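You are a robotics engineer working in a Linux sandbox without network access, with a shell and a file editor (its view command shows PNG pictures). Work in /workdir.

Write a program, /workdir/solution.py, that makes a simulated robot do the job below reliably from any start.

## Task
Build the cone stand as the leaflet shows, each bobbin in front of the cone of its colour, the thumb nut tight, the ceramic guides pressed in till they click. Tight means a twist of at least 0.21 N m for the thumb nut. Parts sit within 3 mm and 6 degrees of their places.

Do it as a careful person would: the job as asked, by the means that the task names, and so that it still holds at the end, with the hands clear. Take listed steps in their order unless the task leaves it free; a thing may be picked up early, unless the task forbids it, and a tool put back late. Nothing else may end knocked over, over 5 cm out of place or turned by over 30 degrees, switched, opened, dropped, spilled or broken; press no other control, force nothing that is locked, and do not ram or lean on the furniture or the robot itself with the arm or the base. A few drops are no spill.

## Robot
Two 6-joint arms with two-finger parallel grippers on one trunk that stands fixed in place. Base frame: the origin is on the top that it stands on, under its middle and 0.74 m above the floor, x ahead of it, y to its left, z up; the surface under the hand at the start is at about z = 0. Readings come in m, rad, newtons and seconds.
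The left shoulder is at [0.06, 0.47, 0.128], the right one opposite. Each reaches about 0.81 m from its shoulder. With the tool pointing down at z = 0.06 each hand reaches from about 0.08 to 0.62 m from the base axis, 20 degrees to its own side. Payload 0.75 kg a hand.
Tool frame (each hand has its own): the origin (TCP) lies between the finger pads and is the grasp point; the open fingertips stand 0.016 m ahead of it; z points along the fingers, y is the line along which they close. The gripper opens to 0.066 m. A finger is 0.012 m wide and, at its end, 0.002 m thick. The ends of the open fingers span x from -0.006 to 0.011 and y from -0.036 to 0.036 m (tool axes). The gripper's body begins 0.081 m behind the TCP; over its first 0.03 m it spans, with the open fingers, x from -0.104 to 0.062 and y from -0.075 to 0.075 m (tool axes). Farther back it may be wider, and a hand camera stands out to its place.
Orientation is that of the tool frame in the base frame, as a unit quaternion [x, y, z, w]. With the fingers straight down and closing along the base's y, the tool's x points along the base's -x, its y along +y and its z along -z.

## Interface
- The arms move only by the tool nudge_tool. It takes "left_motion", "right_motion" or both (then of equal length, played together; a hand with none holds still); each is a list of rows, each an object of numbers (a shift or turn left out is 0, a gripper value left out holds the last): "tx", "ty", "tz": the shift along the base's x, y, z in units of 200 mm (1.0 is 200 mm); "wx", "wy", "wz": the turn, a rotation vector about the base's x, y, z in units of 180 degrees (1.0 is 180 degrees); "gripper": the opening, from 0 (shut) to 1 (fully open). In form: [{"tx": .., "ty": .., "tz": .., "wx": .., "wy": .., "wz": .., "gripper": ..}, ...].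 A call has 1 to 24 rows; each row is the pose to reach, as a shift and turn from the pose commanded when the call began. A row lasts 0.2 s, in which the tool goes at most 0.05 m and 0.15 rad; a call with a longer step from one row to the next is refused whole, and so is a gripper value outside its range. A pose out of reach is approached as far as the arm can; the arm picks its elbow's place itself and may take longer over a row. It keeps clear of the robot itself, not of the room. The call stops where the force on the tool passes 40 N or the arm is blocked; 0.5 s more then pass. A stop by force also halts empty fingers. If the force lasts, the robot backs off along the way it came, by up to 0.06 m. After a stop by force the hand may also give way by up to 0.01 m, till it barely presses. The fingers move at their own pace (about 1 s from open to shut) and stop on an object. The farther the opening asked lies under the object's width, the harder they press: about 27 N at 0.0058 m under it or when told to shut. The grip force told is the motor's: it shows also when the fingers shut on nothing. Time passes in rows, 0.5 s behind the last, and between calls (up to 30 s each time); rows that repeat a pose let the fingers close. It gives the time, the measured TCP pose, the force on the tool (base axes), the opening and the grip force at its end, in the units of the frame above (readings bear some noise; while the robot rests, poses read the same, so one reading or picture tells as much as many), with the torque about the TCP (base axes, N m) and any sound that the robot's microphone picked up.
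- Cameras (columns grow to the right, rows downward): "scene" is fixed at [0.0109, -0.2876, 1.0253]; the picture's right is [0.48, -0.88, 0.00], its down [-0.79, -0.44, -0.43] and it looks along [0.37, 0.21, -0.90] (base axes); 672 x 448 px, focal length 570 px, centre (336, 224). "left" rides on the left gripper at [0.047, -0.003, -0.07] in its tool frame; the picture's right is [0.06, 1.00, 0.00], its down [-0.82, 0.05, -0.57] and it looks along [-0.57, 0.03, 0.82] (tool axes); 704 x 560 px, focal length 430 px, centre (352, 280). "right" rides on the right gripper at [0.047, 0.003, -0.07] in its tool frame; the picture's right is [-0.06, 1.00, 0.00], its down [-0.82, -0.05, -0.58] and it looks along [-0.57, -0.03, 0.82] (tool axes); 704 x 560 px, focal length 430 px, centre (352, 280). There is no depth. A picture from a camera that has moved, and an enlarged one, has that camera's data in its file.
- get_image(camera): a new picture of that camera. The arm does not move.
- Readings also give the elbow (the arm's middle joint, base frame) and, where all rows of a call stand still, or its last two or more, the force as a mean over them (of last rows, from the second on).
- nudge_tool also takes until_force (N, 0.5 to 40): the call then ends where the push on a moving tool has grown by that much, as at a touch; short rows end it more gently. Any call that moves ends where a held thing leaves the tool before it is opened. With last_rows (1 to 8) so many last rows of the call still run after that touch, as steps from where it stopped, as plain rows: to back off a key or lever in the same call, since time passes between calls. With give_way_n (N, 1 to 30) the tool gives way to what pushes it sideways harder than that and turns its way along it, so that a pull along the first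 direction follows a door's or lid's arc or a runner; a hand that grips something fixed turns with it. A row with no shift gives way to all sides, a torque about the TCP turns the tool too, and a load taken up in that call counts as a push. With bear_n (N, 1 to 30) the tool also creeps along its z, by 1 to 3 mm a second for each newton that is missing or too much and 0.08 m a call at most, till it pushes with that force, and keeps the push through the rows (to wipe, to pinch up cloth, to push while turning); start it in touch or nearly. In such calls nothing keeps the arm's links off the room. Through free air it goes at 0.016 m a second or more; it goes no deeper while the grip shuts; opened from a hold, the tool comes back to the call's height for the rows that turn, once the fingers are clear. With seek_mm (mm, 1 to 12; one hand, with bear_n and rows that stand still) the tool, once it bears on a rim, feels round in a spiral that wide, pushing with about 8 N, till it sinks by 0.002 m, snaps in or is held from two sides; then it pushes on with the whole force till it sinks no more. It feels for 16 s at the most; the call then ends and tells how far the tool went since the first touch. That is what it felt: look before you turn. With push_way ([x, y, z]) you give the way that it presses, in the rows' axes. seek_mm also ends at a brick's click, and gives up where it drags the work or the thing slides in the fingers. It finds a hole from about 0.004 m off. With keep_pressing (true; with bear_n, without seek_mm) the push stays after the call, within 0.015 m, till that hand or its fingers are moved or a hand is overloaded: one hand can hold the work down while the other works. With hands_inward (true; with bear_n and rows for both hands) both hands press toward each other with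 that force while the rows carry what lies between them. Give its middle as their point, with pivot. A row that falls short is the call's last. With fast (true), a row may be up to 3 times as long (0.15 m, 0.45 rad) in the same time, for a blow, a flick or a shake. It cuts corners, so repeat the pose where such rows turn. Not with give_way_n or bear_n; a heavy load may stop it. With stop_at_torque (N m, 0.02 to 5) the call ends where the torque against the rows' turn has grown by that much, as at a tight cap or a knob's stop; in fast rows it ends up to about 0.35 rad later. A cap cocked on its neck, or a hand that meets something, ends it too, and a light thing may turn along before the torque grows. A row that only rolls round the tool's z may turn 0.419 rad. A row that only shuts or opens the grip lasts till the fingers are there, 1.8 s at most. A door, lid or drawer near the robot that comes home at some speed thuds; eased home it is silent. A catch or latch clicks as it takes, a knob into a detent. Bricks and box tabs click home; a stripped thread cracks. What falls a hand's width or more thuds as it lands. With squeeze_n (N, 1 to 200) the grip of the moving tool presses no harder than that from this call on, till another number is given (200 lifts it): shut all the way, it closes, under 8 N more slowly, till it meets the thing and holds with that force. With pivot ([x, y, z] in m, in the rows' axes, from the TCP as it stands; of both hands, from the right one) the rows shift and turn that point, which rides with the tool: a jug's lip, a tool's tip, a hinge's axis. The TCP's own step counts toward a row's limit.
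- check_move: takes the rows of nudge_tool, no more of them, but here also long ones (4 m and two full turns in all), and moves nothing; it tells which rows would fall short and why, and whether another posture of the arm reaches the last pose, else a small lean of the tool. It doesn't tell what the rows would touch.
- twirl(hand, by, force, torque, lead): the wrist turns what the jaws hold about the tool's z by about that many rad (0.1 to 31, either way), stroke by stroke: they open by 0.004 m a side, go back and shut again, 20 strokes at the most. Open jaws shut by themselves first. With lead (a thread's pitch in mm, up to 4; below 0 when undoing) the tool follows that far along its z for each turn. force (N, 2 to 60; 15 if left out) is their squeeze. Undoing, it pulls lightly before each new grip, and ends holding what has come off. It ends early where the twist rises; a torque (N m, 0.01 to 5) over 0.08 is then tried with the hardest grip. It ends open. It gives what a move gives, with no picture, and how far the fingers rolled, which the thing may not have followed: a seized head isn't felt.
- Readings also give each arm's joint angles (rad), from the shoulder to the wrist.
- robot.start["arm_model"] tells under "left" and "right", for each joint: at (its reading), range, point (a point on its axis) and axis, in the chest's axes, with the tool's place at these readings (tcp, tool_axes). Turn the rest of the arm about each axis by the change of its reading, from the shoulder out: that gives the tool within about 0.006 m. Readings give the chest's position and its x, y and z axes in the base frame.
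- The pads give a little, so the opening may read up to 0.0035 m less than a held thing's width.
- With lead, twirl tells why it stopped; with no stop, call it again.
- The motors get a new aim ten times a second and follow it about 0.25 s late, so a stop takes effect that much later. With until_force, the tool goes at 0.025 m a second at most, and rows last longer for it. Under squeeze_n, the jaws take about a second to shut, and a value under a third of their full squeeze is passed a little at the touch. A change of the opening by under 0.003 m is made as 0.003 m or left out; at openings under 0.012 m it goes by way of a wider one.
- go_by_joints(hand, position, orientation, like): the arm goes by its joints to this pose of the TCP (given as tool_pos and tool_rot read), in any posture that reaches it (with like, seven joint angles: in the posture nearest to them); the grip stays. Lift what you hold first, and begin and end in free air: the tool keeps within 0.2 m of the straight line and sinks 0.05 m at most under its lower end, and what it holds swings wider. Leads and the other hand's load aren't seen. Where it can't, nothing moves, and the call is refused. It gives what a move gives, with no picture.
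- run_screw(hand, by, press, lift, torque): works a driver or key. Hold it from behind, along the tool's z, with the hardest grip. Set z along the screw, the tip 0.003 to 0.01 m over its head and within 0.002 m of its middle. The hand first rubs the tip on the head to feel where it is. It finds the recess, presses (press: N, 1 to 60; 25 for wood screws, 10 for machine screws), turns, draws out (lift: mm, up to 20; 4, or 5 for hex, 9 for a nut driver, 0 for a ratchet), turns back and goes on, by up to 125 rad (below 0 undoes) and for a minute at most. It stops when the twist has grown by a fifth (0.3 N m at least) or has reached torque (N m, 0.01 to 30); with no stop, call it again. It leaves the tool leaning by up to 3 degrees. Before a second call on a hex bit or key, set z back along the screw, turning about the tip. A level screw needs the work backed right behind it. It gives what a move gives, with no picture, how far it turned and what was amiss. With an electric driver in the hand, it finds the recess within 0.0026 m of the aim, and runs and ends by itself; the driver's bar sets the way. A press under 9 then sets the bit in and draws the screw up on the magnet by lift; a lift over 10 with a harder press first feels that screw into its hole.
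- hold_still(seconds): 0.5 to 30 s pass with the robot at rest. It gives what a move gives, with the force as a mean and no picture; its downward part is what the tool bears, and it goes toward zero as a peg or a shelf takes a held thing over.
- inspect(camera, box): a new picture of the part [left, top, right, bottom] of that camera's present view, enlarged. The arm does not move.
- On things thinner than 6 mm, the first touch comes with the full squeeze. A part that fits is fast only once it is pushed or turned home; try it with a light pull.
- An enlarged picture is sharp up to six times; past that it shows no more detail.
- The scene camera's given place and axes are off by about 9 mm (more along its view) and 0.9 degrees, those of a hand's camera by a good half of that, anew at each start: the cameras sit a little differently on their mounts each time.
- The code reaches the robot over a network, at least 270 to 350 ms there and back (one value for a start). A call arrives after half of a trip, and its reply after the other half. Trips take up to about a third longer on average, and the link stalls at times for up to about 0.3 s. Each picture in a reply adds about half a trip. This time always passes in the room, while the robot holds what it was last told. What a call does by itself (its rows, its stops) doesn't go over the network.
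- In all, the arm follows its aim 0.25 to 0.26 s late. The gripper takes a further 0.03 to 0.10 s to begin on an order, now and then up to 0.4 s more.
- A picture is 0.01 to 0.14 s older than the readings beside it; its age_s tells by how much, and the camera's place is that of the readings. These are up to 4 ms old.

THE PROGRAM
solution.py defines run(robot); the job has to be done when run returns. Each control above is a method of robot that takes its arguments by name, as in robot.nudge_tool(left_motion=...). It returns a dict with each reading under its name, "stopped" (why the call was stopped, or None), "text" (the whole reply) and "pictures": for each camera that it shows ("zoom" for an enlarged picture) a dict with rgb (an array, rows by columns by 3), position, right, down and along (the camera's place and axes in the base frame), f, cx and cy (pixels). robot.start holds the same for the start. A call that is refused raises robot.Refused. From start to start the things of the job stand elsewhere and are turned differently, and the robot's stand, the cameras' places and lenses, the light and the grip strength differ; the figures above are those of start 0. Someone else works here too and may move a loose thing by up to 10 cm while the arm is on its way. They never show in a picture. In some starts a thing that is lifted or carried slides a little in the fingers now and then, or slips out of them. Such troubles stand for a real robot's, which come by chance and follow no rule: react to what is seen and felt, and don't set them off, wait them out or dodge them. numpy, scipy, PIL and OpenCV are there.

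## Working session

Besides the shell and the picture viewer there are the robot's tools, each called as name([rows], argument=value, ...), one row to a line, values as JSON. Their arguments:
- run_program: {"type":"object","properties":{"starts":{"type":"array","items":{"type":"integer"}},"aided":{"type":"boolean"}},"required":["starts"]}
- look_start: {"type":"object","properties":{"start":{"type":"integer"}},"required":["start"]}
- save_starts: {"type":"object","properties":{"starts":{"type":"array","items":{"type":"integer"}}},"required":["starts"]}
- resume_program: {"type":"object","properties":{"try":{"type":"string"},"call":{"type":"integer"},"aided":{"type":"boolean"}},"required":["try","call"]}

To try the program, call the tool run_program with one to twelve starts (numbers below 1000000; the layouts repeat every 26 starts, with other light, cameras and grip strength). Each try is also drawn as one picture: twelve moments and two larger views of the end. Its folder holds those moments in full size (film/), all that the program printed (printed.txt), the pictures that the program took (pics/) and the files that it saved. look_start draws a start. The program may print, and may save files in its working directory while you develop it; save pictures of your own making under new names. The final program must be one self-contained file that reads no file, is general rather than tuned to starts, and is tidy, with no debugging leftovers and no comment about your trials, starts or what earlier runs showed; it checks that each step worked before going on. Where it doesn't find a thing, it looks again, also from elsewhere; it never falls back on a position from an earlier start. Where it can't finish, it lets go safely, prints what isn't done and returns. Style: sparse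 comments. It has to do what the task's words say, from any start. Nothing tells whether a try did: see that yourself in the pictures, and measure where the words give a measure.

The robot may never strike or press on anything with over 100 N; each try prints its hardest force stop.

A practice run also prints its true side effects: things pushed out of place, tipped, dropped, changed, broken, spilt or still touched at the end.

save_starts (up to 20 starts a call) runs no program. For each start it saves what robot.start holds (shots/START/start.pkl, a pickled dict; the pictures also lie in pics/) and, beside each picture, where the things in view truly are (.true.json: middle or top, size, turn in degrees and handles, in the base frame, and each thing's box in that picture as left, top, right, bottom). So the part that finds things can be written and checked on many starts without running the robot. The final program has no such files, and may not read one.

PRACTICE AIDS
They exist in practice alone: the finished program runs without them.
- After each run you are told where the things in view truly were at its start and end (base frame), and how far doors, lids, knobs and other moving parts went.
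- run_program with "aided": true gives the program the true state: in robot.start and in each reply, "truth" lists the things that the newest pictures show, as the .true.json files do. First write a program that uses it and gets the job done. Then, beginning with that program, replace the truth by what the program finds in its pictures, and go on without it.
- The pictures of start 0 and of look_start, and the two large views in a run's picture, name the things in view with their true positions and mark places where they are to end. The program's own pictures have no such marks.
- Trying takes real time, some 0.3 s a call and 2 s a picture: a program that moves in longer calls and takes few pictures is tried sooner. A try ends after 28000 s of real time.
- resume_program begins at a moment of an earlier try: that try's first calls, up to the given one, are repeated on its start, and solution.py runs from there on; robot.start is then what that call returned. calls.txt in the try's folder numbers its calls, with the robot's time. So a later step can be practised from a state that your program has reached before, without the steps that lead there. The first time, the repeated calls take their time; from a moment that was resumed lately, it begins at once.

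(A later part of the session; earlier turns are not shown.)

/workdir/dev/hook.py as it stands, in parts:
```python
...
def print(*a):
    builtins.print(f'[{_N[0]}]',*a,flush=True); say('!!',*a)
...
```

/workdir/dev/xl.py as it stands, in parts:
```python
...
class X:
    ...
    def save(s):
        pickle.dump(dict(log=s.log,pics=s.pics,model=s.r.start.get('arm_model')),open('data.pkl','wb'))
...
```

View /workdir/v/a.png

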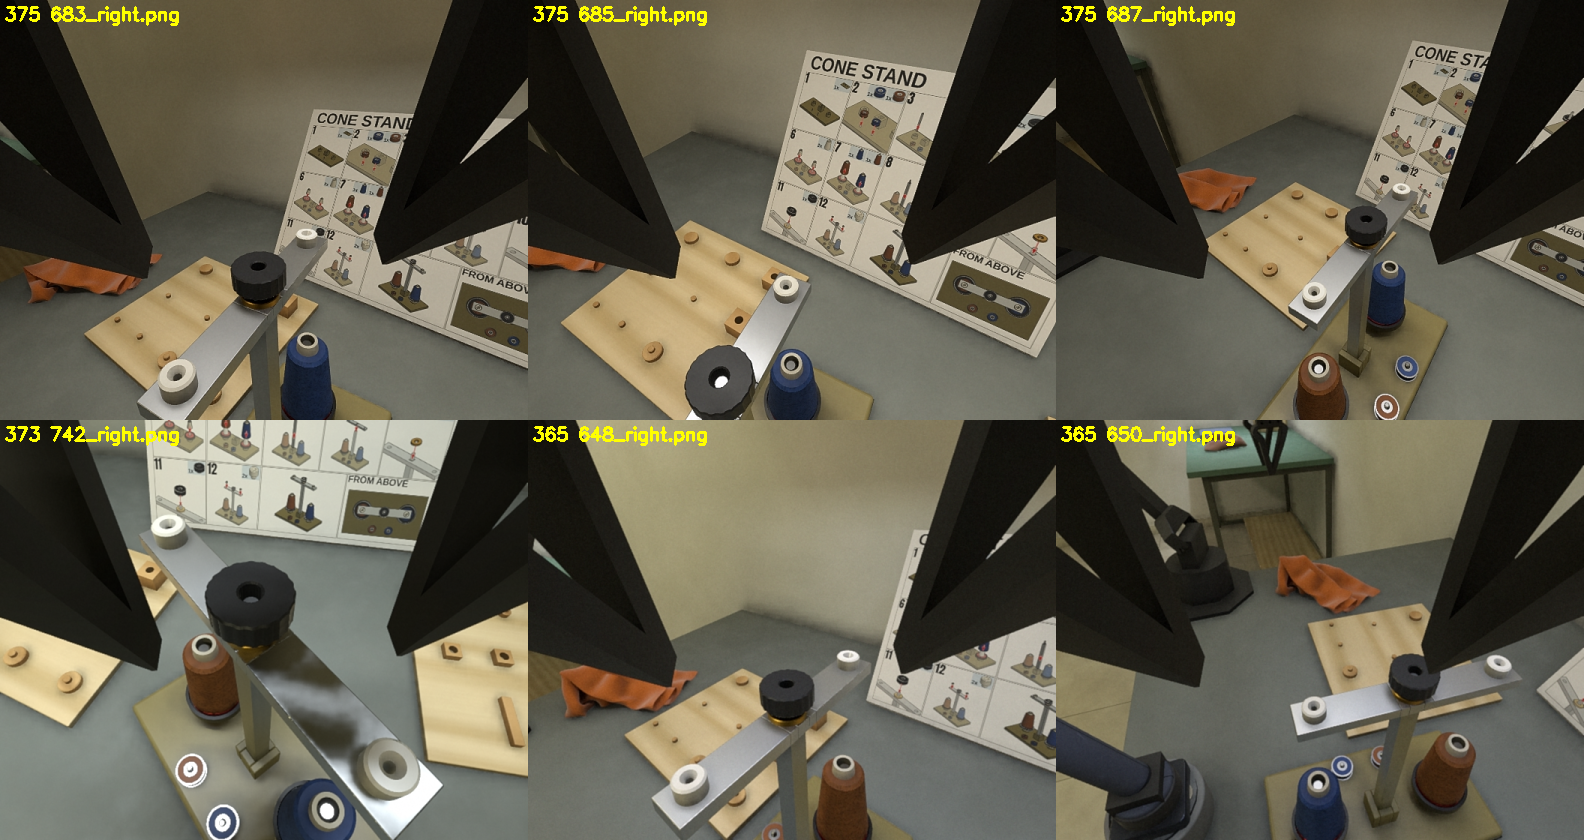

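run_program(starts=[376,377,378,379,380,381,382,383,384,385,386,387])

```text
start 376: the program ran to its end; ended at 1357 s after 655 calls; force stops 0; side effects: none; picture: runs/064_start376/film.png
truly, at the start (base frame, m): cone stand base middle [0.361, -0.199, 0.021], turned 173.0 degrees; square mast middle [0.449, -0.505, 0.121], turned -89.0 degrees; spindle middle [0.344, 0.042, 0.062], turned 84.0 degrees; cone dish middle [0.362, 0.216, 0.015], turned 84.0 degrees; felt pad middle [0.27, 0.122, 0.02], turned 84.0 degrees; cone holder middle [0.287, 0.244, 0.027], turned 84.0 degrees; brown thread cone middle [0.437, 0.118, 0.05], turned 84.0 degrees; large brown bobbin middle [0.374, -0.521, 0.015], turned 91.0 degrees; spindle middle [0.423, 0.034, 0.062], turned 84.0 degrees; cone dish middle [0.353, 0.127, 0.015], turned 84.0 degrees; felt pad middle [0.261, 0.045, 0.02], turned 84.0 degrees; cone holder middle [0.281, 0.187, 0.027], turned 84.0 degrees; blue thread cone middle [0.463, 0.24, 0.05], turned -138.0 degrees; large blue bobbin middle [0.373, -0.466, 0.015], turned 91.0 degrees; guide arm middle [0.298, -0.437, 0.022], turned -89.0 degrees; thick washer middle [0.443, -0.43, 0.019], turned 91.0 degrees
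truly, at the end (base frame, m): cone stand base middle [0.221, -0.069, 0.021], turned 172.0 degrees; square mast middle [0.22, -0.079, 0.126], turned -7.0 degrees; cone dish middle [0.152, -0.07, 0.037], turned 8.0 degrees; brown thread cone middle [0.286, -0.089, 0.083], turned 44.0 degrees; spindle middle [0.153, -0.07, 0.067], turned 52.0 degrees; cone dish middle [0.287, -0.089, 0.037], turned 35.0 degrees; felt pad middle [0.286, -0.088, 0.039], turned 5.0 degrees; blue thread cone middle [0.152, -0.07, 0.083], turned 141.0 degrees; large blue bobbin middle [0.202, -0.021, 0.02], turned 148.0 degrees; guide arm middle [0.22, -0.079, 0.218], turned 171.0 degrees; thumb nut middle [0.22, -0.079, 0.236], turned 77.0 degrees; ceramic thread guide middle [0.153, -0.069, 0.224], turned 151.0 degrees; ceramic thread guide middle [0.287, -0.089, 0.224], turned 134.0 degrees; flannel middle [0.296, 0.395, 0.021], its own corners [[0.317, 0.385, 0.001], [0.221, 0.417, 0.001], [0.352, 0.322, 0.029], [0.426, 0.338, 0.005]], 25% lying open; mast parts board middle [0.365, -0.436, 0.02], turned -89.0 degrees; spindle parts board middle [0.352, 0.132, 0.016], turned -96.0 degrees
the spindle does not go in; trying again
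The cone stand is built.

start 377: the program ran to its end; ended at 1330 s after 692 calls; force stops 0; side effects: none; picture: runs/064_start377/film.png
truly, at the start (base frame, m): cone stand base middle [0.37, -0.066, 0.021], turned -178.0 degrees; square mast middle [0.436, -0.397, 0.121], turned -93.0 degrees; spindle middle [0.355, 0.14, 0.062], turned 90.0 degrees; cone dish middle [0.355, 0.315, 0.015], turned 90.0 degrees; felt pad middle [0.273, 0.212, 0.02], turned 90.0 degrees; cone holder middle [0.246, 0.354, 0.027], turned -126.0 degrees; brown thread cone middle [0.44, 0.225, 0.05], turned 90.0 degrees; large brown bobbin middle [0.361, -0.408, 0.015], turned 87.0 degrees; spindle middle [0.435, 0.14, 0.062], turned 90.0 degrees; cone dish middle [0.355, 0.225, 0.015], turned 90.0 degrees; felt pad middle [0.273, 0.134, 0.02], turned 90.0 degrees; cone holder middle [0.277, 0.278, 0.027], turned 90.0 degrees; blue thread cone middle [0.44, 0.315, 0.05], turned 90.0 degrees; large blue bobbin middle [0.363, -0.353, 0.015], turned 87.0 degrees; guide arm middle [0.29, -0.32, 0.022], turned -93.0 degrees; thick washer middle [0.435, -0.322, 0.019], turned 87.0 degrees
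truly, at the end (base frame, m): cone stand base middle [0.223, -0.057, 0.021], turned -172.0 degrees; square mast middle [0.225, -0.067, 0.126], turned 8.0 degrees; cone dish middle [0.157, -0.077, 0.037], turned 95.0 degrees; felt pad middle [0.157, -0.077, 0.039], turned 118.0 degrees; cone holder middle [0.157, -0.077, 0.06], turned 110.0 degrees; brown thread cone middle [0.292, -0.057, 0.083], turned 1.0 degrees; large brown bobbin middle [0.242, -0.009, 0.02], turned -163.0 degrees; spindle middle [0.157, -0.077, 0.067], turned 47.0 degrees; cone dish middle [0.292, -0.057, 0.037], turned 6.0 degrees; felt pad middle [0.291, -0.057, 0.039], turned 18.0 degrees; cone holder middle [0.292, -0.057, 0.06], turned 6.0 degrees; blue thread cone middle [0.158, -0.077, 0.083], turned 62.0 degrees; large blue bobbin middle [0.191, -0.017, 0.02], turned 149.0 degrees; guide arm middle [0.225, -0.067, 0.218], turned -172.0 degrees; thumb nut middle [0.224, -0.067, 0.236], turned 80.0 degrees; ceramic thread guide middle [0.157, -0.077, 0.224], turned 127.0 degrees
The cone stand is built.

start 378: the program ran to its end; ended at 1914 s after 716 calls; force stops 0; side effects: cs dish0 is still touched; picture: runs/064_start378/film.png
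truly, at the start (base frame, m): cone stand base middle [0.31, -0.004, 0.021], turned 51.0 degrees; square mast middle [0.435, -0.35, 0.121], turned -90.0 degrees; spindle middle [0.345, 0.189, 0.062], turned 86.0 degrees; cone dish middle [0.356, 0.364, 0.015], turned 86.0 degrees; felt pad middle [0.267, 0.266, 0.02], turned 86.0 degrees; cone holder middle [0.272, 0.408, 0.027], turned 132.0 degrees; brown thread cone middle [0.435, 0.269, 0.05], turned 86.0 degrees; large brown bobbin middle [0.36, -0.365, 0.015], turned 90.0 degrees; spindle middle [0.425, 0.184, 0.062], turned 86.0 degrees; cone dish middle [0.35, 0.274, 0.015], turned 86.0 degrees; felt pad middle [0.262, 0.189, 0.02], turned 86.0 degrees; cone holder middle [0.276, 0.332, 0.027], turned 86.0 degrees; blue thread cone middle [0.441, 0.359, 0.05], turned 86.0 degrees; large blue bobbin middle [0.36, -0.31, 0.015], turned 90.0 degrees; guide arm middle [0.285, -0.28, 0.022], turned -90.0 degrees; thick washer middle [0.43, -0.275, 0.019], turned 90.0 degrees
truly, at the end (base frame, m): cone stand base middle [0.212, -0.076, 0.021], turned 24.0 degrees; square mast middle [0.435, -0.35, 0.121], turned -90.0 degrees; spindle middle [0.146, -0.095, 0.067], turned 39.0 degrees; cone dish middle [0.223, 0.411, 0.226], turned 40.0 degrees; felt pad middle [0.223, 0.414, 0.227], turned -131.0 degrees; cone holder middle [0.272, 0.409, 0.027], turned 132.0 degrees; brown thread cone middle [0.435, 0.269, 0.05], turned 86.0 degrees; large brown bobbin middle [0.206, -0.128, 0.02], turned 179.0 degrees; spindle middle [0.094, 0.081, 0.005], turned -25.0 degrees; cone dish middle [0.146, -0.095, 0.038], turned -26.0 degrees; felt pad middle [0.146, -0.095, 0.039], turned -12.0 degrees; cone holder middle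 [0.275, 0.333, 0.027], turned 86.0 degrees; blue thread cone middle [0.44, 0.359, 0.05], turned 86.0 degrees; large blue bobbin middle [0.254, -0.106, 0.02], turned 139.0 degrees; guide arm middle [0.285, -0.279, 0.022], turned -90.0 degrees; thick washer middle [0.43, -0.275, 0.019], turned 90.0 degrees
the felt sits 20 mm off its place; trying again
the right hand was stopped on its way: stopped in row 8 (right hand): the arm was blocked (hand on something outside); the commanded pose is now the measured one; trying again
Stopped: the felt is nowhere to be seen
Not done: felt 2 is not fitted; holder 1 is not fitted; holder 2 is not fitted; cone 1 is not fitted; cone 2 is not fitted; mast 1 is not fitted; guide arm 1 is not fitted; washer 1 is not fitted; nut 1 is not fitted; guide 1 is not fitted; guide 2 is not fitted

start 379: the program ran to its end; ended at 1264 s after 650 calls; force stops 0; side effects: none; picture: runs/064_start379/film.png
truly, at the start (base frame, m): cone stand base middle [0.314, -0.116, 0.021], turned -23.0 degrees; square mast middle [0.453, -0.441, 0.121], turned -69.0 degrees; spindle middle [0.355, 0.09, 0.062], turned 90.0 degrees; cone dish middle [0.355, 0.265, 0.015], turned 90.0 degrees; felt pad middle [0.273, 0.162, 0.02], turned 90.0 degrees; cone holder middle [0.277, 0.285, 0.027], turned 90.0 degrees; brown thread cone middle [0.44, 0.175, 0.05], turned 90.0 degrees; large brown bobbin middle [0.397, -0.467, 0.015], turned 45.0 degrees; spindle middle [0.435, 0.09, 0.062], turned 90.0 degrees; cone dish middle [0.355, 0.175, 0.015], turned 90.0 degrees; felt pad middle [0.273, 0.084, 0.02], turned 90.0 degrees; cone holder middle [0.277, 0.228, 0.027], turned 90.0 degrees; blue thread cone middle [0.44, 0.265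, 0.05], turned 90.0 degrees; large blue bobbin middle [0.369, -0.43, 0.015], turned 111.0 degrees; guide arm middle [0.288, -0.428, 0.022], turned -69.0 degrees; thick washer middle [0.422, -0.373, 0.019], turned 111.0 degrees
truly, at the end (base frame, m): cone stand base middle [0.216, -0.076, 0.021], turned 10.0 degrees; square mast middle [0.214, -0.067, 0.126], turned 9.0 degrees; cone dish middle [0.282, -0.055, 0.037], turned -29.0 degrees; felt pad middle [0.281, -0.055, 0.039], turned 30.0 degrees; brown thread cone middle [0.147, -0.076, 0.083], turned 69.0 degrees; large brown bobbin middle [0.198, -0.125, 0.02], turned -131.0 degrees; spindle middle [0.281, -0.055, 0.067], turned 63.0 degrees; cone dish middle [0.147, -0.077, 0.037], turned 11.0 degrees; felt pad middle [0.147, -0.077, 0.039], turned 78.0 degrees; blue thread cone middle [0.28, -0.054, 0.083], turned 2.0 degrees; large blue bobbin middle [0.249, -0.116, 0.02], turned -129.0 degrees; guide arm middle [0.214, -0.067, 0.218], turned 11.0 degrees; thick washer middle [0.215, -0.066, 0.225], turned 159.0 degrees; thumb nut middle [0.214, -0.066, 0.236], turned 123.0 degrees; ceramic thread guide middle [0.281, -0.054, 0.224], turned 147.0 degrees; ceramic thread guide middle [0.147, -0.08, 0.224], turned 172.0 degrees
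The cone stand is built.

start 380: the program ran to its end; ended at 1439 s after 707 calls; force stops 0; side effects: none; picture: runs/064_start380/film.png
truly, at the start (base frame, m): cone stand base middle [0.319, -0.08, 0.021], turned -156.0 degrees; square mast middle [0.429, -0.401, 0.121], turned -87.0 degrees; spindle middle [0.33, 0.126, 0.062], turned 81.0 degrees; cone dish middle [0.357, 0.299, 0.015], turned 81.0 degrees; felt pad middle [0.26, 0.21, 0.02], turned 81.0 degrees; cone holder middle [0.268, 0.369, 0.022], turned 106.0 degrees; brown thread cone middle [0.427, 0.197, 0.05], turned 81.0 degrees; large brown bobbin middle [0.355, -0.42, 0.015], turned 93.0 degrees; spindle middle [0.409, 0.114, 0.062], turned 81.0 degrees; cone dish middle [0.343, 0.21, 0.015], turned 81.0 degrees; felt pad middle [0.248, 0.133, 0.02], turned 81.0 degrees; cone holder middle [0.257, 0.277, 0.027], turned -132.0 degrees; blue thread cone middle [0.441, 0.286, 0.05], turned 81.0 degrees; large blue bobbin middle [0.336, -0.351, 0.015], turned 118.0 degrees; guide arm middle [0.276, -0.339, 0.022], turned -87.0 degrees; thick washer middle [0.421, -0.327, 0.019], turned 93.0 degrees
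truly, at the end (base frame, m): cone stand base middle [0.224, -0.061, 0.021], turned -158.0 degrees; square mast middle [0.228, -0.07, 0.126], turned 24.0 degrees; cone dish middle [0.164, -0.095, 0.037], turned -33.0 degrees; cone holder middle [0.164, -0.095, 0.06], turned -68.0 degrees; brown thread cone middle [0.29, -0.045, 0.083], turned 5.0 degrees; large brown bobbin middle [0.231, -0.009, 0.02], turned 97.0 degrees; spindle middle [0.165, -0.095, 0.067], turned 53.0 degrees; cone dish middle [0.291, -0.045, 0.037], turned -4.0 degrees; blue thread cone middle [0.164, -0.096, 0.083], turned -9.0 degrees; large blue bobbin middle [0.183, -0.028, 0.02], turned -171.0 degrees; guide arm middle [0.228, -0.07, 0.218], turned -160.0 degrees; thumb nut middle [0.228, -0.07, 0.236], turned 100.0 degrees; ceramic thread guide middle [0.164, -0.093, 0.224], turned 170.0 degrees; ceramic thread guide middle [0.292, -0.047, 0.224], turned -135.0 degrees; flannel middle [0.296, 0.495, 0.021], its own corners [[0.317, 0.485, 0.001], [0.221, 0.517, 0.001], [0.352, 0.422, 0.029], [0.426, 0.438, 0.005]], 25% lying open; mast parts board middle [0.345, -0.335, 0.02], turned -87.0 degrees
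the mast does not show where it should be; trying again
the guide cannot be set down as it is held; trying again
the guide cannot be set down as it is held; trying again
The cone stand is built.

start 381: the program ran to its end; ended at 1246 s after 609 calls; force stops 0; side effects: none; picture: runs/064_start381/film.png
truly, at the start (base frame, m): cone stand base middle [0.313, -0.063, 0.021], turned -54.0 degrees; square mast middle [0.435, -0.4, 0.121], turned -90.0 degrees; spindle middle [0.355, 0.14, 0.062], turned 90.0 degrees; cone dish middle [0.355, 0.315, 0.015], turned 90.0 degrees; felt pad middle [0.273, 0.212, 0.02], turned 90.0 degrees; brown thread cone middle [0.44, 0.225, 0.05], turned 90.0 degrees; large brown bobbin middle [0.36, -0.415, 0.015], turned 90.0 degrees; spindle middle [0.435, 0.14, 0.062], turned 90.0 degrees; cone dish middle [0.355, 0.225, 0.015], turned 90.0 degrees; felt pad middle [0.273, 0.134, 0.02], turned 90.0 degrees; cone holder middle [0.296, 0.284, 0.027], turned 109.0 degrees; blue thread cone middle [0.44, 0.315, 0.05], turned 90.0 degrees; large blue bobbin middle [0.36, -0.36, 0.015], turned 90.0 degrees; guide arm middle [0.285, -0.33, 0.022], turned -90.0 degrees; thick washer middle [0.43, -0.325, 0.019], turned 90.0 degrees; thumb nut middle [0.433, -0.277, 0.018], turned 95.0 degrees
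truly, at the end (base frame, m): cone stand base middle [0.201, -0.066, 0.021], turned -55.0 degrees; square mast middle [0.209, -0.06, 0.126], turned -55.0 degrees; cone dish middle [0.248, -0.116, 0.037], turned 106.0 degrees; felt pad middle [0.248, -0.116, 0.039], turned -2.0 degrees; cone holder middle [0.248, -0.116, 0.06], turned 94.0 degrees; brown thread cone middle [0.17, -0.005, 0.083], turned 58.0 degrees; large brown bobbin middle [0.15, -0.07, 0.02], turned 101.0 degrees; spindle middle [0.248, -0.116, 0.067], turned 8.0 degrees; cone dish middle [0.17, -0.005, 0.037], turned 50.0 degrees; felt pad middle [0.17, -0.004, 0.039], turned 63.0 degrees; cone holder middle [0.17, -0.004, 0.06], turned 74.0 degrees; blue thread cone middle [0.248, -0.116, 0.083], turned 123.0 degrees; large blue bobbin middle [0.18, -0.113, 0.02], turned 154.0 degrees; guide arm middle [0.209, -0.061, 0.218], turned -56.0 degrees; thick washer middle [0.21, -0.06, 0.225], turned 145.0 degrees; thumb nut middle [0.209, -0.06, 0.236], turned 106.0 degrees
the washer slipped in the fingers; trying again
The cone stand is built.

start 382: the program ran to its end; ended at 1231 s after 593 calls; force stops 0; side effects: none; picture: runs/064_start382/film.png
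truly, at the start (base frame, m): cone stand base middle [0.363, -0.111, 0.021], turned 180.0 degrees; square mast middle [0.436, -0.391, 0.121], turned -79.0 degrees; spindle middle [0.316, 0.131, 0.062], turned 74.0 degrees; cone dish middle [0.363, 0.299, 0.015], turned 74.0 degrees; felt pad middle [0.256, 0.222, 0.02], turned 74.0 degrees; cone holder middle [0.294, 0.339, 0.027], turned 74.0 degrees; brown thread cone middle [0.421, 0.189, 0.05], turned 74.0 degrees; large brown bobbin middle [0.365, -0.42, 0.015], turned 101.0 degrees; spindle middle [0.393, 0.109, 0.062], turned 74.0 degrees; cone dish middle [0.339, 0.212, 0.015], turned 74.0 degrees; felt pad middle [0.235, 0.147, 0.02], turned 74.0 degrees; cone holder middle [0.278, 0.285, 0.027], turned 74.0 degrees; blue thread cone middle [0.445, 0.276, 0.05], turned 74.0 degrees; large blue bobbin middle [0.355, -0.366, 0.015], turned 101.0 degrees; guide arm middle [0.275, -0.351, 0.022], turned -79.0 degrees; thick washer middle [0.416, -0.318, 0.019], turned 101.0 degrees
truly, at the end (base frame, m): cone stand base middle [0.227, -0.058, 0.021], turned -164.0 degrees; square mast middle [0.23, -0.067, 0.126], turned 17.0 degrees; cone dish middle [0.164, -0.086, 0.037], turned 94.0 degrees; brown thread cone middle [0.295, -0.049, 0.083], turned 78.0 degrees; large brown bobbin middle [0.24, -0.008, 0.02], turned -162.0 degrees; spindle middle [0.165, -0.086, 0.067], turned 32.0 degrees; cone dish middle [0.294, -0.049, 0.037], turned -15.0 degrees; felt pad middle [0.295, -0.049, 0.039], turned 126.0 degrees; blue thread cone middle [0.164, -0.086, 0.083], turned 56.0 degrees; large blue bobbin middle [0.19, -0.021, 0.02], turned 149.0 degrees; guide arm middle [0.23, -0.067, 0.218], turned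 -165.0 degrees; thumb nut middle [0.23, -0.067, 0.236], turned 122.0 degrees; ceramic thread guide middle [0.164, -0.084, 0.224], turned 147.0 degrees; ceramic thread guide middle [0.295, -0.05, 0.224], turned -160.0 degrees; flannel middle [0.296, 0.495, 0.021], its own corners [[0.317, 0.484, 0.001], [0.221, 0.517, 0.001], [0.352, 0.422, 0.029], [0.426, 0.438, 0.005]], 25% lying open; mast parts board middle [0.341, -0.338, 0.02], turned -79.0 degrees
The cone stand is built.

start 383: the program ran to its end; ended at 1227 s after 609 calls; force stops 0; side effects: none; picture: runs/064_start383/film.png
truly, at the start (base frame, m): cone stand base middle [0.325, -0.089, 0.021], turned -96.0 degrees; square mast middle [0.432, -0.432, 0.121], turned -85.0 degrees; spindle middle [0.355, 0.09, 0.062], turned 90.0 degrees; cone dish middle [0.355, 0.265, 0.015], turned 90.0 degrees; felt pad middle [0.273, 0.162, 0.02], turned 90.0 degrees; cone holder middle [0.253, 0.334, 0.011], turned -179.0 degrees; brown thread cone middle [0.44, 0.175, 0.05], turned 90.0 degrees; large brown bobbin middle [0.358, -0.454, 0.015], turned 95.0 degrees; spindle middle [0.435, 0.09, 0.062], turned 90.0 degrees; cone dish middle [0.355, 0.175, 0.015], turned 90.0 degrees; felt pad middle [0.273, 0.084, 0.02], turned 90.0 degrees; cone holder middle [0.277, 0.228, 0.027], turned 90.0 degrees; blue thread cone middle [0.44, 0.265, 0.05], turned 90.0 degrees; large blue bobbin middle [0.353, -0.4, 0.015], turned 95.0 degrees; guide arm middle [0.276, -0.377, 0.022], turned -85.0 degrees; thick washer middle [0.42, -0.358, 0.019], turned 95.0 degrees
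truly, at the end (base frame, m): cone stand base middle [0.194, -0.069, 0.021], turned -106.0 degrees; square mast middle [0.204, -0.072, 0.126], turned -16.0 degrees; cone dish middle [0.185, -0.137, 0.037], turned 91.0 degrees; felt pad middle [0.185, -0.138, 0.039], turned 6.0 degrees; cone holder middle [0.185, -0.138, 0.06], turned 70.0 degrees; brown thread cone middle [0.224, -0.007, 0.083], turned 51.0 degrees; large brown bobbin middle [0.158, -0.032, 0.02], turned -138.0 degrees; spindle middle [0.185, -0.137, 0.067], turned 31.0 degrees; cone dish middle [0.223, -0.007, 0.037], turned 49.0 degrees; felt pad middle [0.223, -0.007, 0.039], turned 99.0 degrees; blue thread cone middle [0.185, -0.137, 0.083], turned -23.0 degrees; large blue bobbin middle [0.144, -0.082, 0.02], turned 165.0 degrees; guide arm middle [0.204, -0.072, 0.218], turned -107.0 degrees; thick washer middle [0.204, -0.072, 0.225], turned 137.0 degrees; thumb nut middle [0.204, -0.072, 0.236], turned 113.0 degrees; ceramic thread guide middle [0.184, -0.137, 0.224], turned 123.0 degrees
The cone stand is built.

start 384: the program ran to its end; ended at 1677 s after 800 calls; force stops 0; side effects: none; picture: runs/064_start384/film.png
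truly, at the start (base frame, m): cone stand base middle [0.394, -0.05, 0.021], turned -57.0 degrees; square mast middle [0.464, -0.4, 0.121], turned -84.0 degrees; spindle middle [0.347, 0.156, 0.062], turned 85.0 degrees; cone dish middle [0.362, 0.33, 0.015], turned 85.0 degrees; felt pad middle [0.272, 0.235, 0.02], turned 85.0 degrees; cone holder middle [0.286, 0.357, 0.027], turned 85.0 degrees; brown thread cone middle [0.439, 0.233, 0.05], turned 85.0 degrees; large brown bobbin middle [0.391, -0.422, 0.015], turned 96.0 degrees; spindle middle [0.427, 0.149, 0.062], turned 85.0 degrees; cone dish middle [0.355, 0.24, 0.015], turned 85.0 degrees; felt pad middle [0.265, 0.157, 0.02], turned 85.0 degrees; cone holder middle [0.281, 0.3, 0.027], turned 85.0 degrees; blue thread cone middle [0.447, 0.323, 0.05], turned 85.0 degrees; large blue bobbin middle [0.386, -0.368, 0.015], turned 96.0 degrees; guide arm middle [0.308, -0.346, 0.022], turned -84.0 degrees; thick washer middle [0.452, -0.326, 0.019], turned 96.0 degrees
truly, at the end (base frame, m): cone stand base middle [0.215, -0.066, 0.021], turned -13.0 degrees; square mast middle [0.217, -0.056, 0.126], turned -13.0 degrees; cone dish middle [0.283, -0.072, 0.037], turned 137.0 degrees; felt pad middle [0.283, -0.072, 0.039], turned -15.0 degrees; brown thread cone middle [0.151, -0.041, 0.083], turned 29.0 degrees; cone dish middle [0.151, -0.041, 0.037], turned 52.0 degrees; felt pad middle [0.151, -0.042, 0.039], turned 50.0 degrees; blue thread cone middle [0.284, -0.072, 0.083], turned 44.0 degrees; large blue bobbin middle [0.23, -0.116, 0.02], turned 142.0 degrees; guide arm middle [0.217, -0.056, 0.218], turned 168.0 degrees; thick washer middle [0.217, -0.057, 0.225], turned 141.0 degrees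; thumb nut middle [0.217, -0.056, 0.236], turned 106.0 degrees; ceramic thread guide middle [0.283, -0.071, 0.224], turned -166.0 degrees; ceramic thread guide middle [0.151, -0.042, 0.224], turned 155.0 degrees; flannel middle [0.296, 0.495, 0.021], its own corners [[0.317, 0.484, 0.001], [0.221, 0.517, 0.001], [0.352, 0.422, 0.029], [0.426, 0.438, 0.005]], 25% lying open; mast parts board middle [0.374, -0.34, 0.02], turned -84.0 degrees
the spindle does not show where it should be; trying again
the base does not show where it should be; trying again
the base does not show where it should be; trying again
The cone stand is built.

start 385: the program ran to its end; ended at 1368 s after 678 calls; force stops 0; side effects: none; picture: runs/064_start385/film.png
truly, at the start (base frame, m): cone stand base middle [0.33, -0.055, 0.021], turned 112.0 degrees; square mast middle [0.44, -0.412, 0.121], turned -89.0 degrees; spindle middle [0.355, 0.14, 0.062], turned 90.0 degrees; cone dish middle [0.355, 0.315, 0.015], turned 90.0 degrees; felt pad middle [0.273, 0.212, 0.02], turned 90.0 degrees; cone holder middle [0.277, 0.335, 0.027], turned 90.0 degrees; brown thread cone middle [0.44, 0.225, 0.05], turned 90.0 degrees; large brown bobbin middle [0.374, -0.403, 0.015], turned 177.0 degrees; spindle middle [0.435, 0.14, 0.062], turned 90.0 degrees; cone dish middle [0.355, 0.225, 0.015], turned 90.0 degrees; felt pad middle [0.273, 0.134, 0.02], turned 90.0 degrees; cone holder middle [0.277, 0.278, 0.027], turned 90.0 degrees; blue thread cone middle [0.431, 0.354, 0.05], turned -158.0 degrees; large blue bobbin middle [0.377, -0.36, 0.015], turned 114.0 degrees; guide arm middle [0.288, -0.345, 0.022], turned -89.0 degrees; thick washer middle [0.433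, -0.337, 0.019], turned 91.0 degrees
truly, at the end (base frame, m): cone stand base middle [0.216, -0.052, 0.021], turned 109.0 degrees; square mast middle [0.207, -0.055, 0.126], turned 22.0 degrees; cone dish middle [0.184, 0.009, 0.037], turned 26.0 degrees; brown thread cone middle [0.23, -0.119, 0.083], turned -23.0 degrees; large brown bobbin middle [0.268, -0.062, 0.02], turned -159.0 degrees; spindle middle [0.184, 0.009, 0.067], turned 56.0 degrees; cone dish middle [0.23, -0.119, 0.037], turned -9.0 degrees; felt pad middle [0.23, -0.119, 0.039], turned 11.0 degrees; blue thread cone middle [0.185, 0.01, 0.083], turned 145.0 degrees; large blue bobbin middle [0.25, -0.012, 0.02], turned 106.0 degrees; guide arm middle [0.207, -0.055, 0.218], turned -71.0 degrees; thick washer middle [0.207, -0.055, 0.225], turned 155.0 degrees; thumb nut middle [0.207, -0.055, 0.236], turned 80.0 degrees; ceramic thread guide middle [0.185, 0.009, 0.224], turned 89.0 degrees; ceramic thread guide middle [0.229, -0.119, 0.224], turned 138.0 degrees; flannel middle [0.296, 0.495, 0.021], its own corners [[0.317, 0.484, 0.001], [0.221, 0.517, 0.001], [0.352, 0.422, 0.029], [0.426, 0.438, 0.005]], 25% lying open
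the bobbin does not show where it should be; trying again
The cone stand is built.

start 386: the program ran to its end; ended at 1342 s after 660 calls; force stops 0; side effects: none; picture: runs/064_start386/film.png
truly, at the start (base frame, m): cone stand base middle [0.324, 0.0, 0.021], turned -162.0 degrees; square mast middle [0.438, -0.342, 0.121], turned -85.0 degrees; spindle middle [0.355, 0.19, 0.062], turned 90.0 degrees; cone dish middle [0.355, 0.365, 0.015], turned 90.0 degrees; felt pad middle [0.273, 0.262, 0.02], turned 90.0 degrees; cone holder middle [0.203, 0.398, 0.011], turned 103.0 degrees; brown thread cone middle [0.44, 0.275, 0.05], turned 90.0 degrees; large brown bobbin middle [0.364, -0.364, 0.015], turned 95.0 degrees; spindle middle [0.435, 0.19, 0.062], turned 90.0 degrees; cone dish middle [0.355, 0.275, 0.015], turned 90.0 degrees; felt pad middle [0.273, 0.184, 0.02], turned 90.0 degrees; cone holder middle [0.291, 0.339, 0.027], turned 92.0 degrees; blue thread cone middle [0.44, 0.365, 0.05], turned 90.0 degrees; large blue bobbin middle [0.36, -0.309, 0.015], turned 95.0 degrees; guide arm middle [0.282, -0.285, 0.022], turned -85.0 degrees; thick washer middle [0.426, -0.268, 0.019], turned 95.0 degrees
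truly, at the end (base frame, m): cone stand base middle [0.221, -0.06, 0.021], turned -164.0 degrees; square mast middle [0.224, -0.069, 0.126], turned 16.0 degrees; cone dish middle [0.158, -0.088, 0.037], turned 94.0 degrees; felt pad middle [0.158, -0.088, 0.039], turned -9.0 degrees; cone holder middle [0.158, -0.088, 0.06], turned 129.0 degrees; brown thread cone middle [0.29, -0.051, 0.083], turned 27.0 degrees; spindle middle [0.158, -0.088, 0.067], turned 51.0 degrees; cone dish middle [0.289, -0.05, 0.037], turned -6.0 degrees; felt pad middle [0.289, -0.05, 0.039], turned 136.0 degrees; blue thread cone middle [0.159, -0.088, 0.083], turned -16.0 degrees; large blue bobbin middle [0.183, -0.023, 0.02], turned 147.0 degrees; guide arm middle [0.224, -0.069, 0.218], turned -164.0 degrees; thumb nut middle [0.224, -0.069, 0.236], turned 148.0 degrees; ceramic thread guide middle [0.158, -0.088, 0.224], turned 151.0 degrees; ceramic thread guide middle [0.289, -0.051, 0.224], turned -166.0 degrees; flannel middle [0.296, 0.545, 0.021], its own corners [[0.317, 0.535, 0.001], [0.221, 0.567, 0.001], [0.352, 0.472, 0.029], [0.426, 0.488, 0.005]], 25% lying open
the mast does not show where it should be; trying again
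The cone stand is built.

start 387: the program ran to its end; ended at 1288 s after 616 calls; force stops 0; side effects: none; picture: runs/064_start387/film.png
truly, at the start (base frame, m): cone stand base middle [0.314, -0.057, 0.021], turned -46.0 degrees; square mast middle [0.435, -0.4, 0.121], turned -90.0 degrees; spindle middle [0.355, 0.14, 0.062], turned 90.0 degrees; cone dish middle [0.355, 0.315, 0.015], turned 90.0 degrees; felt pad middle [0.273, 0.212, 0.02], turned 90.0 degrees; cone holder middle [0.277, 0.335, 0.027], turned 90.0 degrees; brown thread cone middle [0.44, 0.225, 0.05], turned 90.0 degrees; large brown bobbin middle [0.36, -0.415, 0.015], turned 90.0 degrees; spindle middle [0.435, 0.14, 0.062], turned 90.0 degrees; cone dish middle [0.355, 0.225, 0.015], turned 90.0 degrees; felt pad middle [0.273, 0.134, 0.02], turned 90.0 degrees; cone holder middle [0.258, 0.275, 0.027], turned -38.0 degrees; blue thread cone middle [0.44, 0.315, 0.05], turned 90.0 degrees; large blue bobbin middle [0.36, -0.36, 0.015], turned 90.0 degrees; guide arm middle [0.285, -0.33, 0.022], turned -90.0 degrees; thick washer middle [0.43, -0.325, 0.019], turned 90.0 degrees
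truly, at the end (base frame, m): cone stand base middle [0.23, -0.084, 0.021], turned -14.0 degrees; square mast middle [0.232, -0.075, 0.126], turned -14.0 degrees; cone dish middle [0.299, -0.092, 0.037], turned 103.0 degrees; felt pad middle [0.298, -0.091, 0.039], turned 12.0 degrees; cone holder middle [0.299, -0.092, 0.06], turned 106.0 degrees; brown thread cone middle [0.167, -0.058, 0.083], turned 42.0 degrees; large brown bobbin middle [0.193, -0.122, 0.02], turned -60.0 degrees; spindle middle [0.298, -0.091, 0.067], turned 22.0 degrees; cone dish middle [0.167, -0.058, 0.037], turned 42.0 degrees; felt pad middle [0.167, -0.058, 0.039], turned 66.0 degrees; cone holder middle [0.167, -0.058, 0.06], turned -20.0 degrees; blue thread cone middle [0.298, -0.092, 0.083], turned 67.0 degrees; guide arm middle [0.232, -0.075, 0.218], turned 165.0 degrees; thick washer middle [0.232, -0.075, 0.225], turned 94.0 degrees; thumb nut middle [0.232, -0.075, 0.236], turned 92.0 degrees; ceramic thread guide middle [0.298, -0.092, 0.224], turned 49.0 degrees
The cone stand is built.
```

```bash
cd /workdir; md5sum solution.py final_063.py; ls runs | tail -14; ls runs/064_start378 runs/064_start378/film; cat runs/064_start378/printed.txt | tail -40; sed -n 1,60p dev/verify.py
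```

```text
b8970e622facbb227b463b1472d2275c  solution.py
b8970e622facbb227b463b1472d2275c  final_063.py
063_start374
063_start375
064_start376
064_start377
064_start378
064_start379
064_start380
064_start381
064_start382
064_start383
064_start384
064_start385
064_start386
064_start387
runs/064_start378:
calls.txt
film
film.png
pics
printed.txt
solution.py

runs/064_start378/film:
00_0s.png
01_58s.png
02_110s.png
03_172s.png
04_275s.png
05_431s.png
06_670s.png
07_830s.png
08_1028s.png
09_1285s.png
10_1586s.png
11_1914s.png
the felt sits 20 mm off its place; trying again
the right hand was stopped on its way: stopped in row 8 (right hand): the arm was blocked (hand on something outside); the commanded pose is now the measured one; trying again
Stopped: the felt is nowhere to be seen
Not done: felt 2 is not fitted; holder 1 is not fitted; holder 2 is not fitted; cone 1 is not fitted; cone 2 is not fitted; mast 1 is not fitted; guide arm 1 is not fitted; washer 1 is not fitted; nut 1 is not fitted; guide 1 is not fitted; guide 2 is not fitted
import numpy as np
# true end states copied from the tool's report: base (x,y,turn), then kind:(x,y,z[,turn])
D={
364:((230,-80,0),'mast 230 -70 126 0;dish 298 -70 37;holder 298 -70 60;brown 161 -71 83;bbrown 205 -125 20;spindle 298 -70 67;dish 162 -70 37;felt 162 -70 39;holder 162 -71 60;blue 297 -71 83;bblue 257 -125 20;arm 230 -70 218 -179;washer 230 -70 225;nut 230 -70 236;guide 298 -68 224'),
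365:((228,-60,177),'mast 228 -70 126 -3;spindle 295 -73 67;dish 160 -66 37;felt 160 -66 39;brown 295 -72 83;bbrown 256 -16 20;spindle 160 -66 67;dish 295 -72 37;felt 295 -72 39;holder 295 -72 60;blue 161 -65 83;bblue 204 -13 20;arm 228 -70 218 178;washer 227 -69 225;nut 228 -70 236'),
366:((221,-80,20),'mast 217 -71 126 18;spindle 153 -94 67;dish 281 -47 37;holder 281 -47 60;brown 153 -96 83;bbrown 212 -131 20;spindle 281 -47 67;dish 153 -95 37;felt 153 -95 39;blue 282 -47 83;bblue 261 -113 20;arm 217 -71 218 -160;washer 217 -70 225;nut 217 -71 236;guide 281 -47 224'),
367:((190,-71,-139),'mast 197 -78 126 -47;dish 146 -123 37;holder 146 -123 60;brown 249 -35 83;bbrown 180 -20 20;spindle 146 -123 67;dish 248 -33 37;holder 249 -34 60;blue 147 -123 83;bblue 141 -54 20;arm 197 -78 218 -139;nut 197 -78 236;guide 146 -123 224;guide 248 -33 224'),
368:((227,-100,16),'mast 224 -91 126 16;dish 290 -72 37;felt 290 -72 39;brown 160 -110 83;bbrown 214 -151 20;spindle 290 -72 67;dish 159 -109 37;felt 159 -109 39;blue 290 -72 83;bblue 264 -137 20;arm 224 -91 218 -164;washer 224 -90 225;nut 224 -91 236;guide 289 -72 224;guide 159 -110 224'),
369:((233,-89,7),'mast 232 -80 126 7;dish 300 -72 37;felt 300 -71 39;brown 165 -88 83;bbrown 212 -137 20;spindle 299 -71 67;dish 165 -88 37;felt 164 -88 39;holder 300 -72 60;blue 299 -72 83;bblue 264 -131 20;arm 232 -80 218 -173;washer 232 -80 225;nut 232 -80 236;guide 299 -71 224'),
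370:((226,-79,18),'mast 222 -70 126 18;dish 287 -49 37;brown 158 -93 83;bbrown 215 -131 20;spindle 287 -49 67;dish 158 -92 37;felt 157 -92 39;holder 158 -92 60;blue 286 -48 83;bblue 264 -114 20;arm 222 -70 218 -160;washer 222 -70 225;nut 222 -70 236;guide 286 -47 224;guide 158 -93 224'),
371:((164,-55,101),'mast 154 -57 126 11;dish 142 10 37;brown 168 -123 83;bbrown 213 -72 20;spindle 141 10 67;dish 168 -124 37;felt 168 -123 39;blue 141 11 83;bblue 203 -21 20;arm 154 -57 218 -79;nut 154 -57 236;guide 141 10 224;guide 166 -124 224'),
372:((170,-55,-79),'mast 180 -53 126 10;dish 193 -120 37;holder 193 -120 60;brown 168 14 83;bbrown 121 -37 20;spindle 193 -120 67;dish 168 14 37;blue 194 -120 83;bblue 131 -89 20;arm 180 -53 218 -79;washer 180 -53 225;nut 180 -53 236;guide 193 -120 224;guide 167 14 224'),
373:((202,-46,-134),'mast 209 -52 126 -44;dish 162 -102 37;felt 162 -101 39;brown 257 -5 83;bbrown 187 4 20;spindle 161 -102 67;dish 256 -4 37;felt 256 -4 39;blue 161 -101 83;bblue 152 -33 20;arm 209 -53 218 -134;washer 209 -52 225;nut 209 -52 236;guide 162 -102 224;guide 256 -4 224'),
374:((170,-61,-80),'mast 180 -59 126 11;dish 192 -126 37;brown 168 9 83;bbrown 121 -44 20;spindle 192 -125 67;dish 168 8 37;blue 192 -126 83;bblue 130 -94 20;arm 180 -59 218 -79;nut 180 -59 236;guide 193 -126 224;guide 167 8 224'),
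375:((238,-85,6),'mast 237 -75 126 6;dish 305 -68 37;holder 304 -68 60;brown 169 -83 83;spindle 304 -68 67;dish 169 -82 37;blue 304 -69 83;bblue 268 -128 20;arm 237 -75 218 7;washer 237 -75 225;nut 237 -75 236;guide 304 -68 224;guide 169 -83 224'),
}
two=[(-68,10),(68,10)]; mid=[(0,10)]
N={'mast':(mid,126),'arm':(mid,218),'washer':(mid,225),'nut':(mid,236),'guide':(two,224),'dish':(two,37),'felt':(two,39),'holder':(two,60),'spindle':(two,67),
   'brown':(two[:1],83),'blue':(two[1:],83),'bbrown':([(-26,-45)],20),'bblue':([(26,-45)],20)}
for s,((x,y,t),L) in D.items():
    c,n=np.cos(np.radians(t)),np.sin(np.radians(t)); E=[];A=[]
    for item in L.split(';'):
        k,*v=item.split(); v=list(map(float,v)); p=np.array([c*(v[0]-x)+n*(v[1]-y),-n*(v[0]-x)+c*(v[1]-y)])
        E.append((round(min(np.linalg.norm(np.r_[p-q,v[2]-N[k][1]]) for q in N[k][0]),1),k))
        if len(v)>3: per=90 if k=='mast' else 180; A.append((k,(v[3]-t+per/2)%per-per/2))
    print(s,'worst',[(float(a),b) for a,b in sorted(E)[-2:]],A)
```

View /workdir/runs/064_start378/film.png

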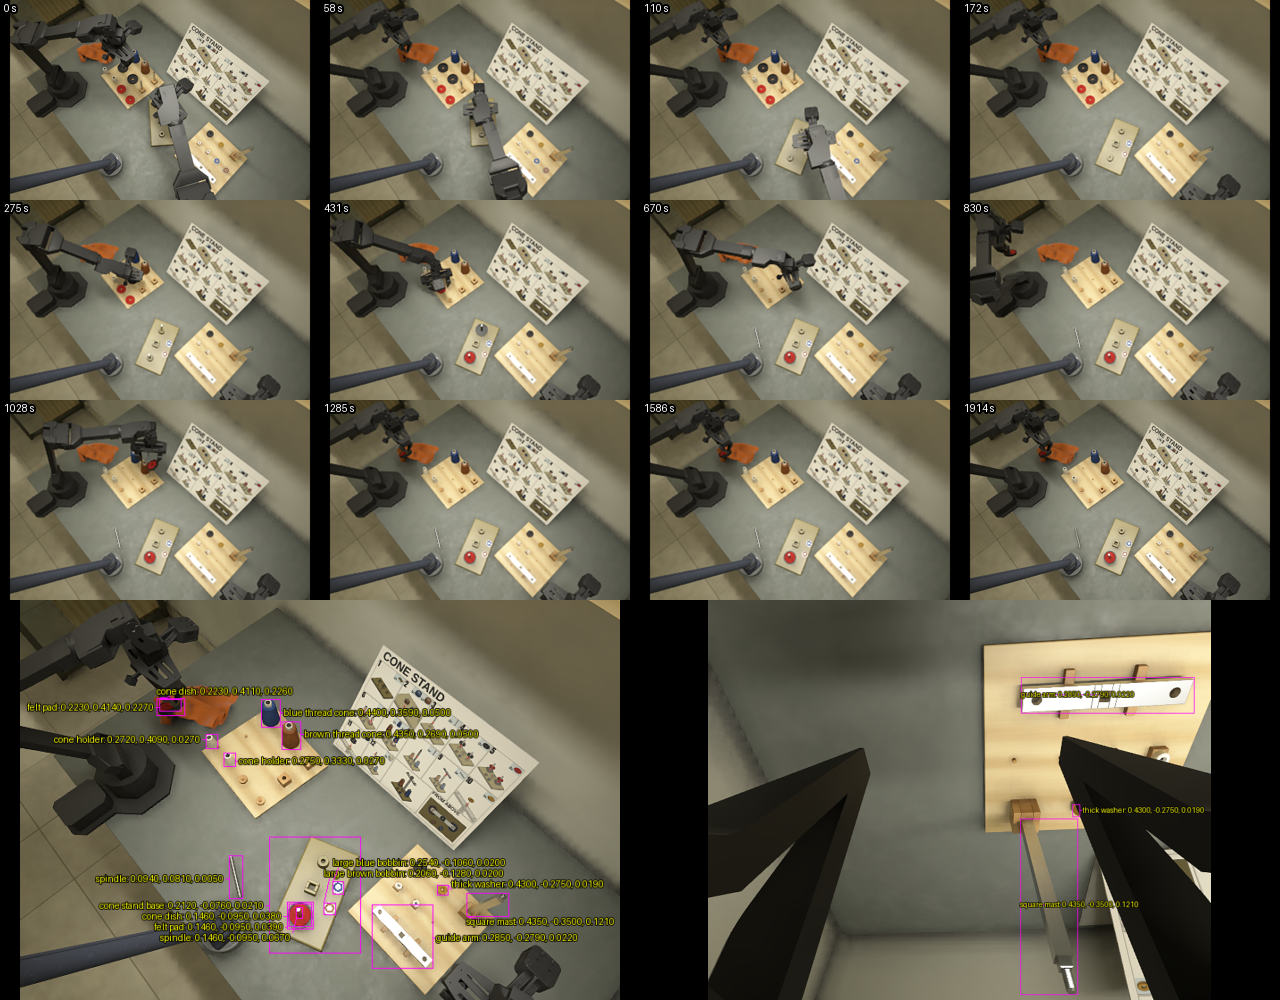

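```bash
cd /workdir; tail -45 runs/064_start378/calls.txt | cut -c1-260; ls runs/064_start378/pics | tail -70 | tr '\n' ' '; python3 - <<'E'
from PIL import Image, ImageDraw
import glob
fs=[sorted(glob.glob(f'runs/064_start{s}/film/11_*.png'))[0] for s in range(376,388)]
ims=[Image.open(f).convert('RGB') for f in fs]
print(ims[0].size)
w,h=ims[0].size
for k in range(2):
    M=Image.new('RGB',(w*3,h*2))
    for i,im in enumerate(ims[k*6:k*6+6]):
        ImageDraw.Draw(im).text((5,5),str(376+k*6+i),fill=(255,255,0))
        M.paste(im,((i%3)*w,(i//3)*h))
    M.save(f'/tmp/end064_{k}.png'); print(M.size)
E
```

```text
672 1806.5 s nudge_tool
673 1806.8 s get_image
674 1811.3 s nudge_tool
675 1814.7 s nudge_tool
676 1815.0 s get_image
677 1816.2 s inspect
678 1818.8 s inspect
679 1821.1 s inspect
680 1828.3 s nudge_tool
681 1828.6 s get_image
682 1830.4 s inspect
683 1832.2 s inspect
684 1833.9 s inspect
685 1840.9 s nudge_tool
686 1843.3 s nudge_tool
687 1843.7 s get_image
688 1844.7 s inspect
689 1847.5 s inspect
690 1849.2 s inspect
691 1854.0 s nudge_tool
692 1857.0 s nudge_tool
693 1857.3 s get_image
694 1862.4 s nudge_tool
695 1862.7 s get_image
696 1868.7 s nudge_tool
697 1871.1 s nudge_tool
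698 1871.5 s get_image
699 1874.9 s nudge_tool
700 1879.1 s nudge_tool
701 1879.4 s get_image
702 1880.2 s inspect
703 1882.1 s inspect
704 1884.2 s inspect
705 1889.6 s nudge_tool
706 1890.0 s get_image
707 1891.8 s inspect
708 1893.5 s inspect
709 1895.7 s inspect
710 1902.6 s nudge_tool
711 1904.7 s nudge_tool
712 1905.0 s get_image
713 1905.6 s inspect
714 1907.8 s inspect
715 1909.8 s inspect
716 1914.1 s nudge_tool
726_zoom.json 726_zoom.png 728_left.json 728_left.png 729_zoom.json 729_zoom.png 730_zoom.json 730_zoom.png 731_zoom.json 731_zoom.png 734_right.json 734_right.png 737_right.json 737_right.png 739_right.json 739_right.png 742_left.json 742_left.png 743_zoom.json 743_zoom.png 744_zoom.json 744_zoom.png 745_zoom.json 745_zoom.png 747_left.json 747_left.png 748_zoom.json 748_zoom.png 749_zoom.json 749_zoom.png 750_zoom.json 750_zoom.png 753_left.json 753_left.png 754_zoom.json 754_zoom.png 755_zoom.json 755_zoom.png 756_zoom.json 756_zoom.png 760_right.json 760_right.png 762_right.json 762_right.png 765_right.json 765_right.png 768_left.json 768_left.png 769_zoom.json 769_zoom.png 770_zoom.json 770_zoom.png 771_zoom.json 771_zoom.png 773_left.json 773_left.png 774_zoom.json 774_zoom.png 775_zoom.json 775_zoom.png 776_zoom.json 776_zoom.png 779_left.json 779_left.png 780_zoom.json 780_zoom.png 781_zoom.json 781_zoom.png 782_zoom.json 782_zoom.png (640, 400)
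(1920, 800)
(1920, 800)
```

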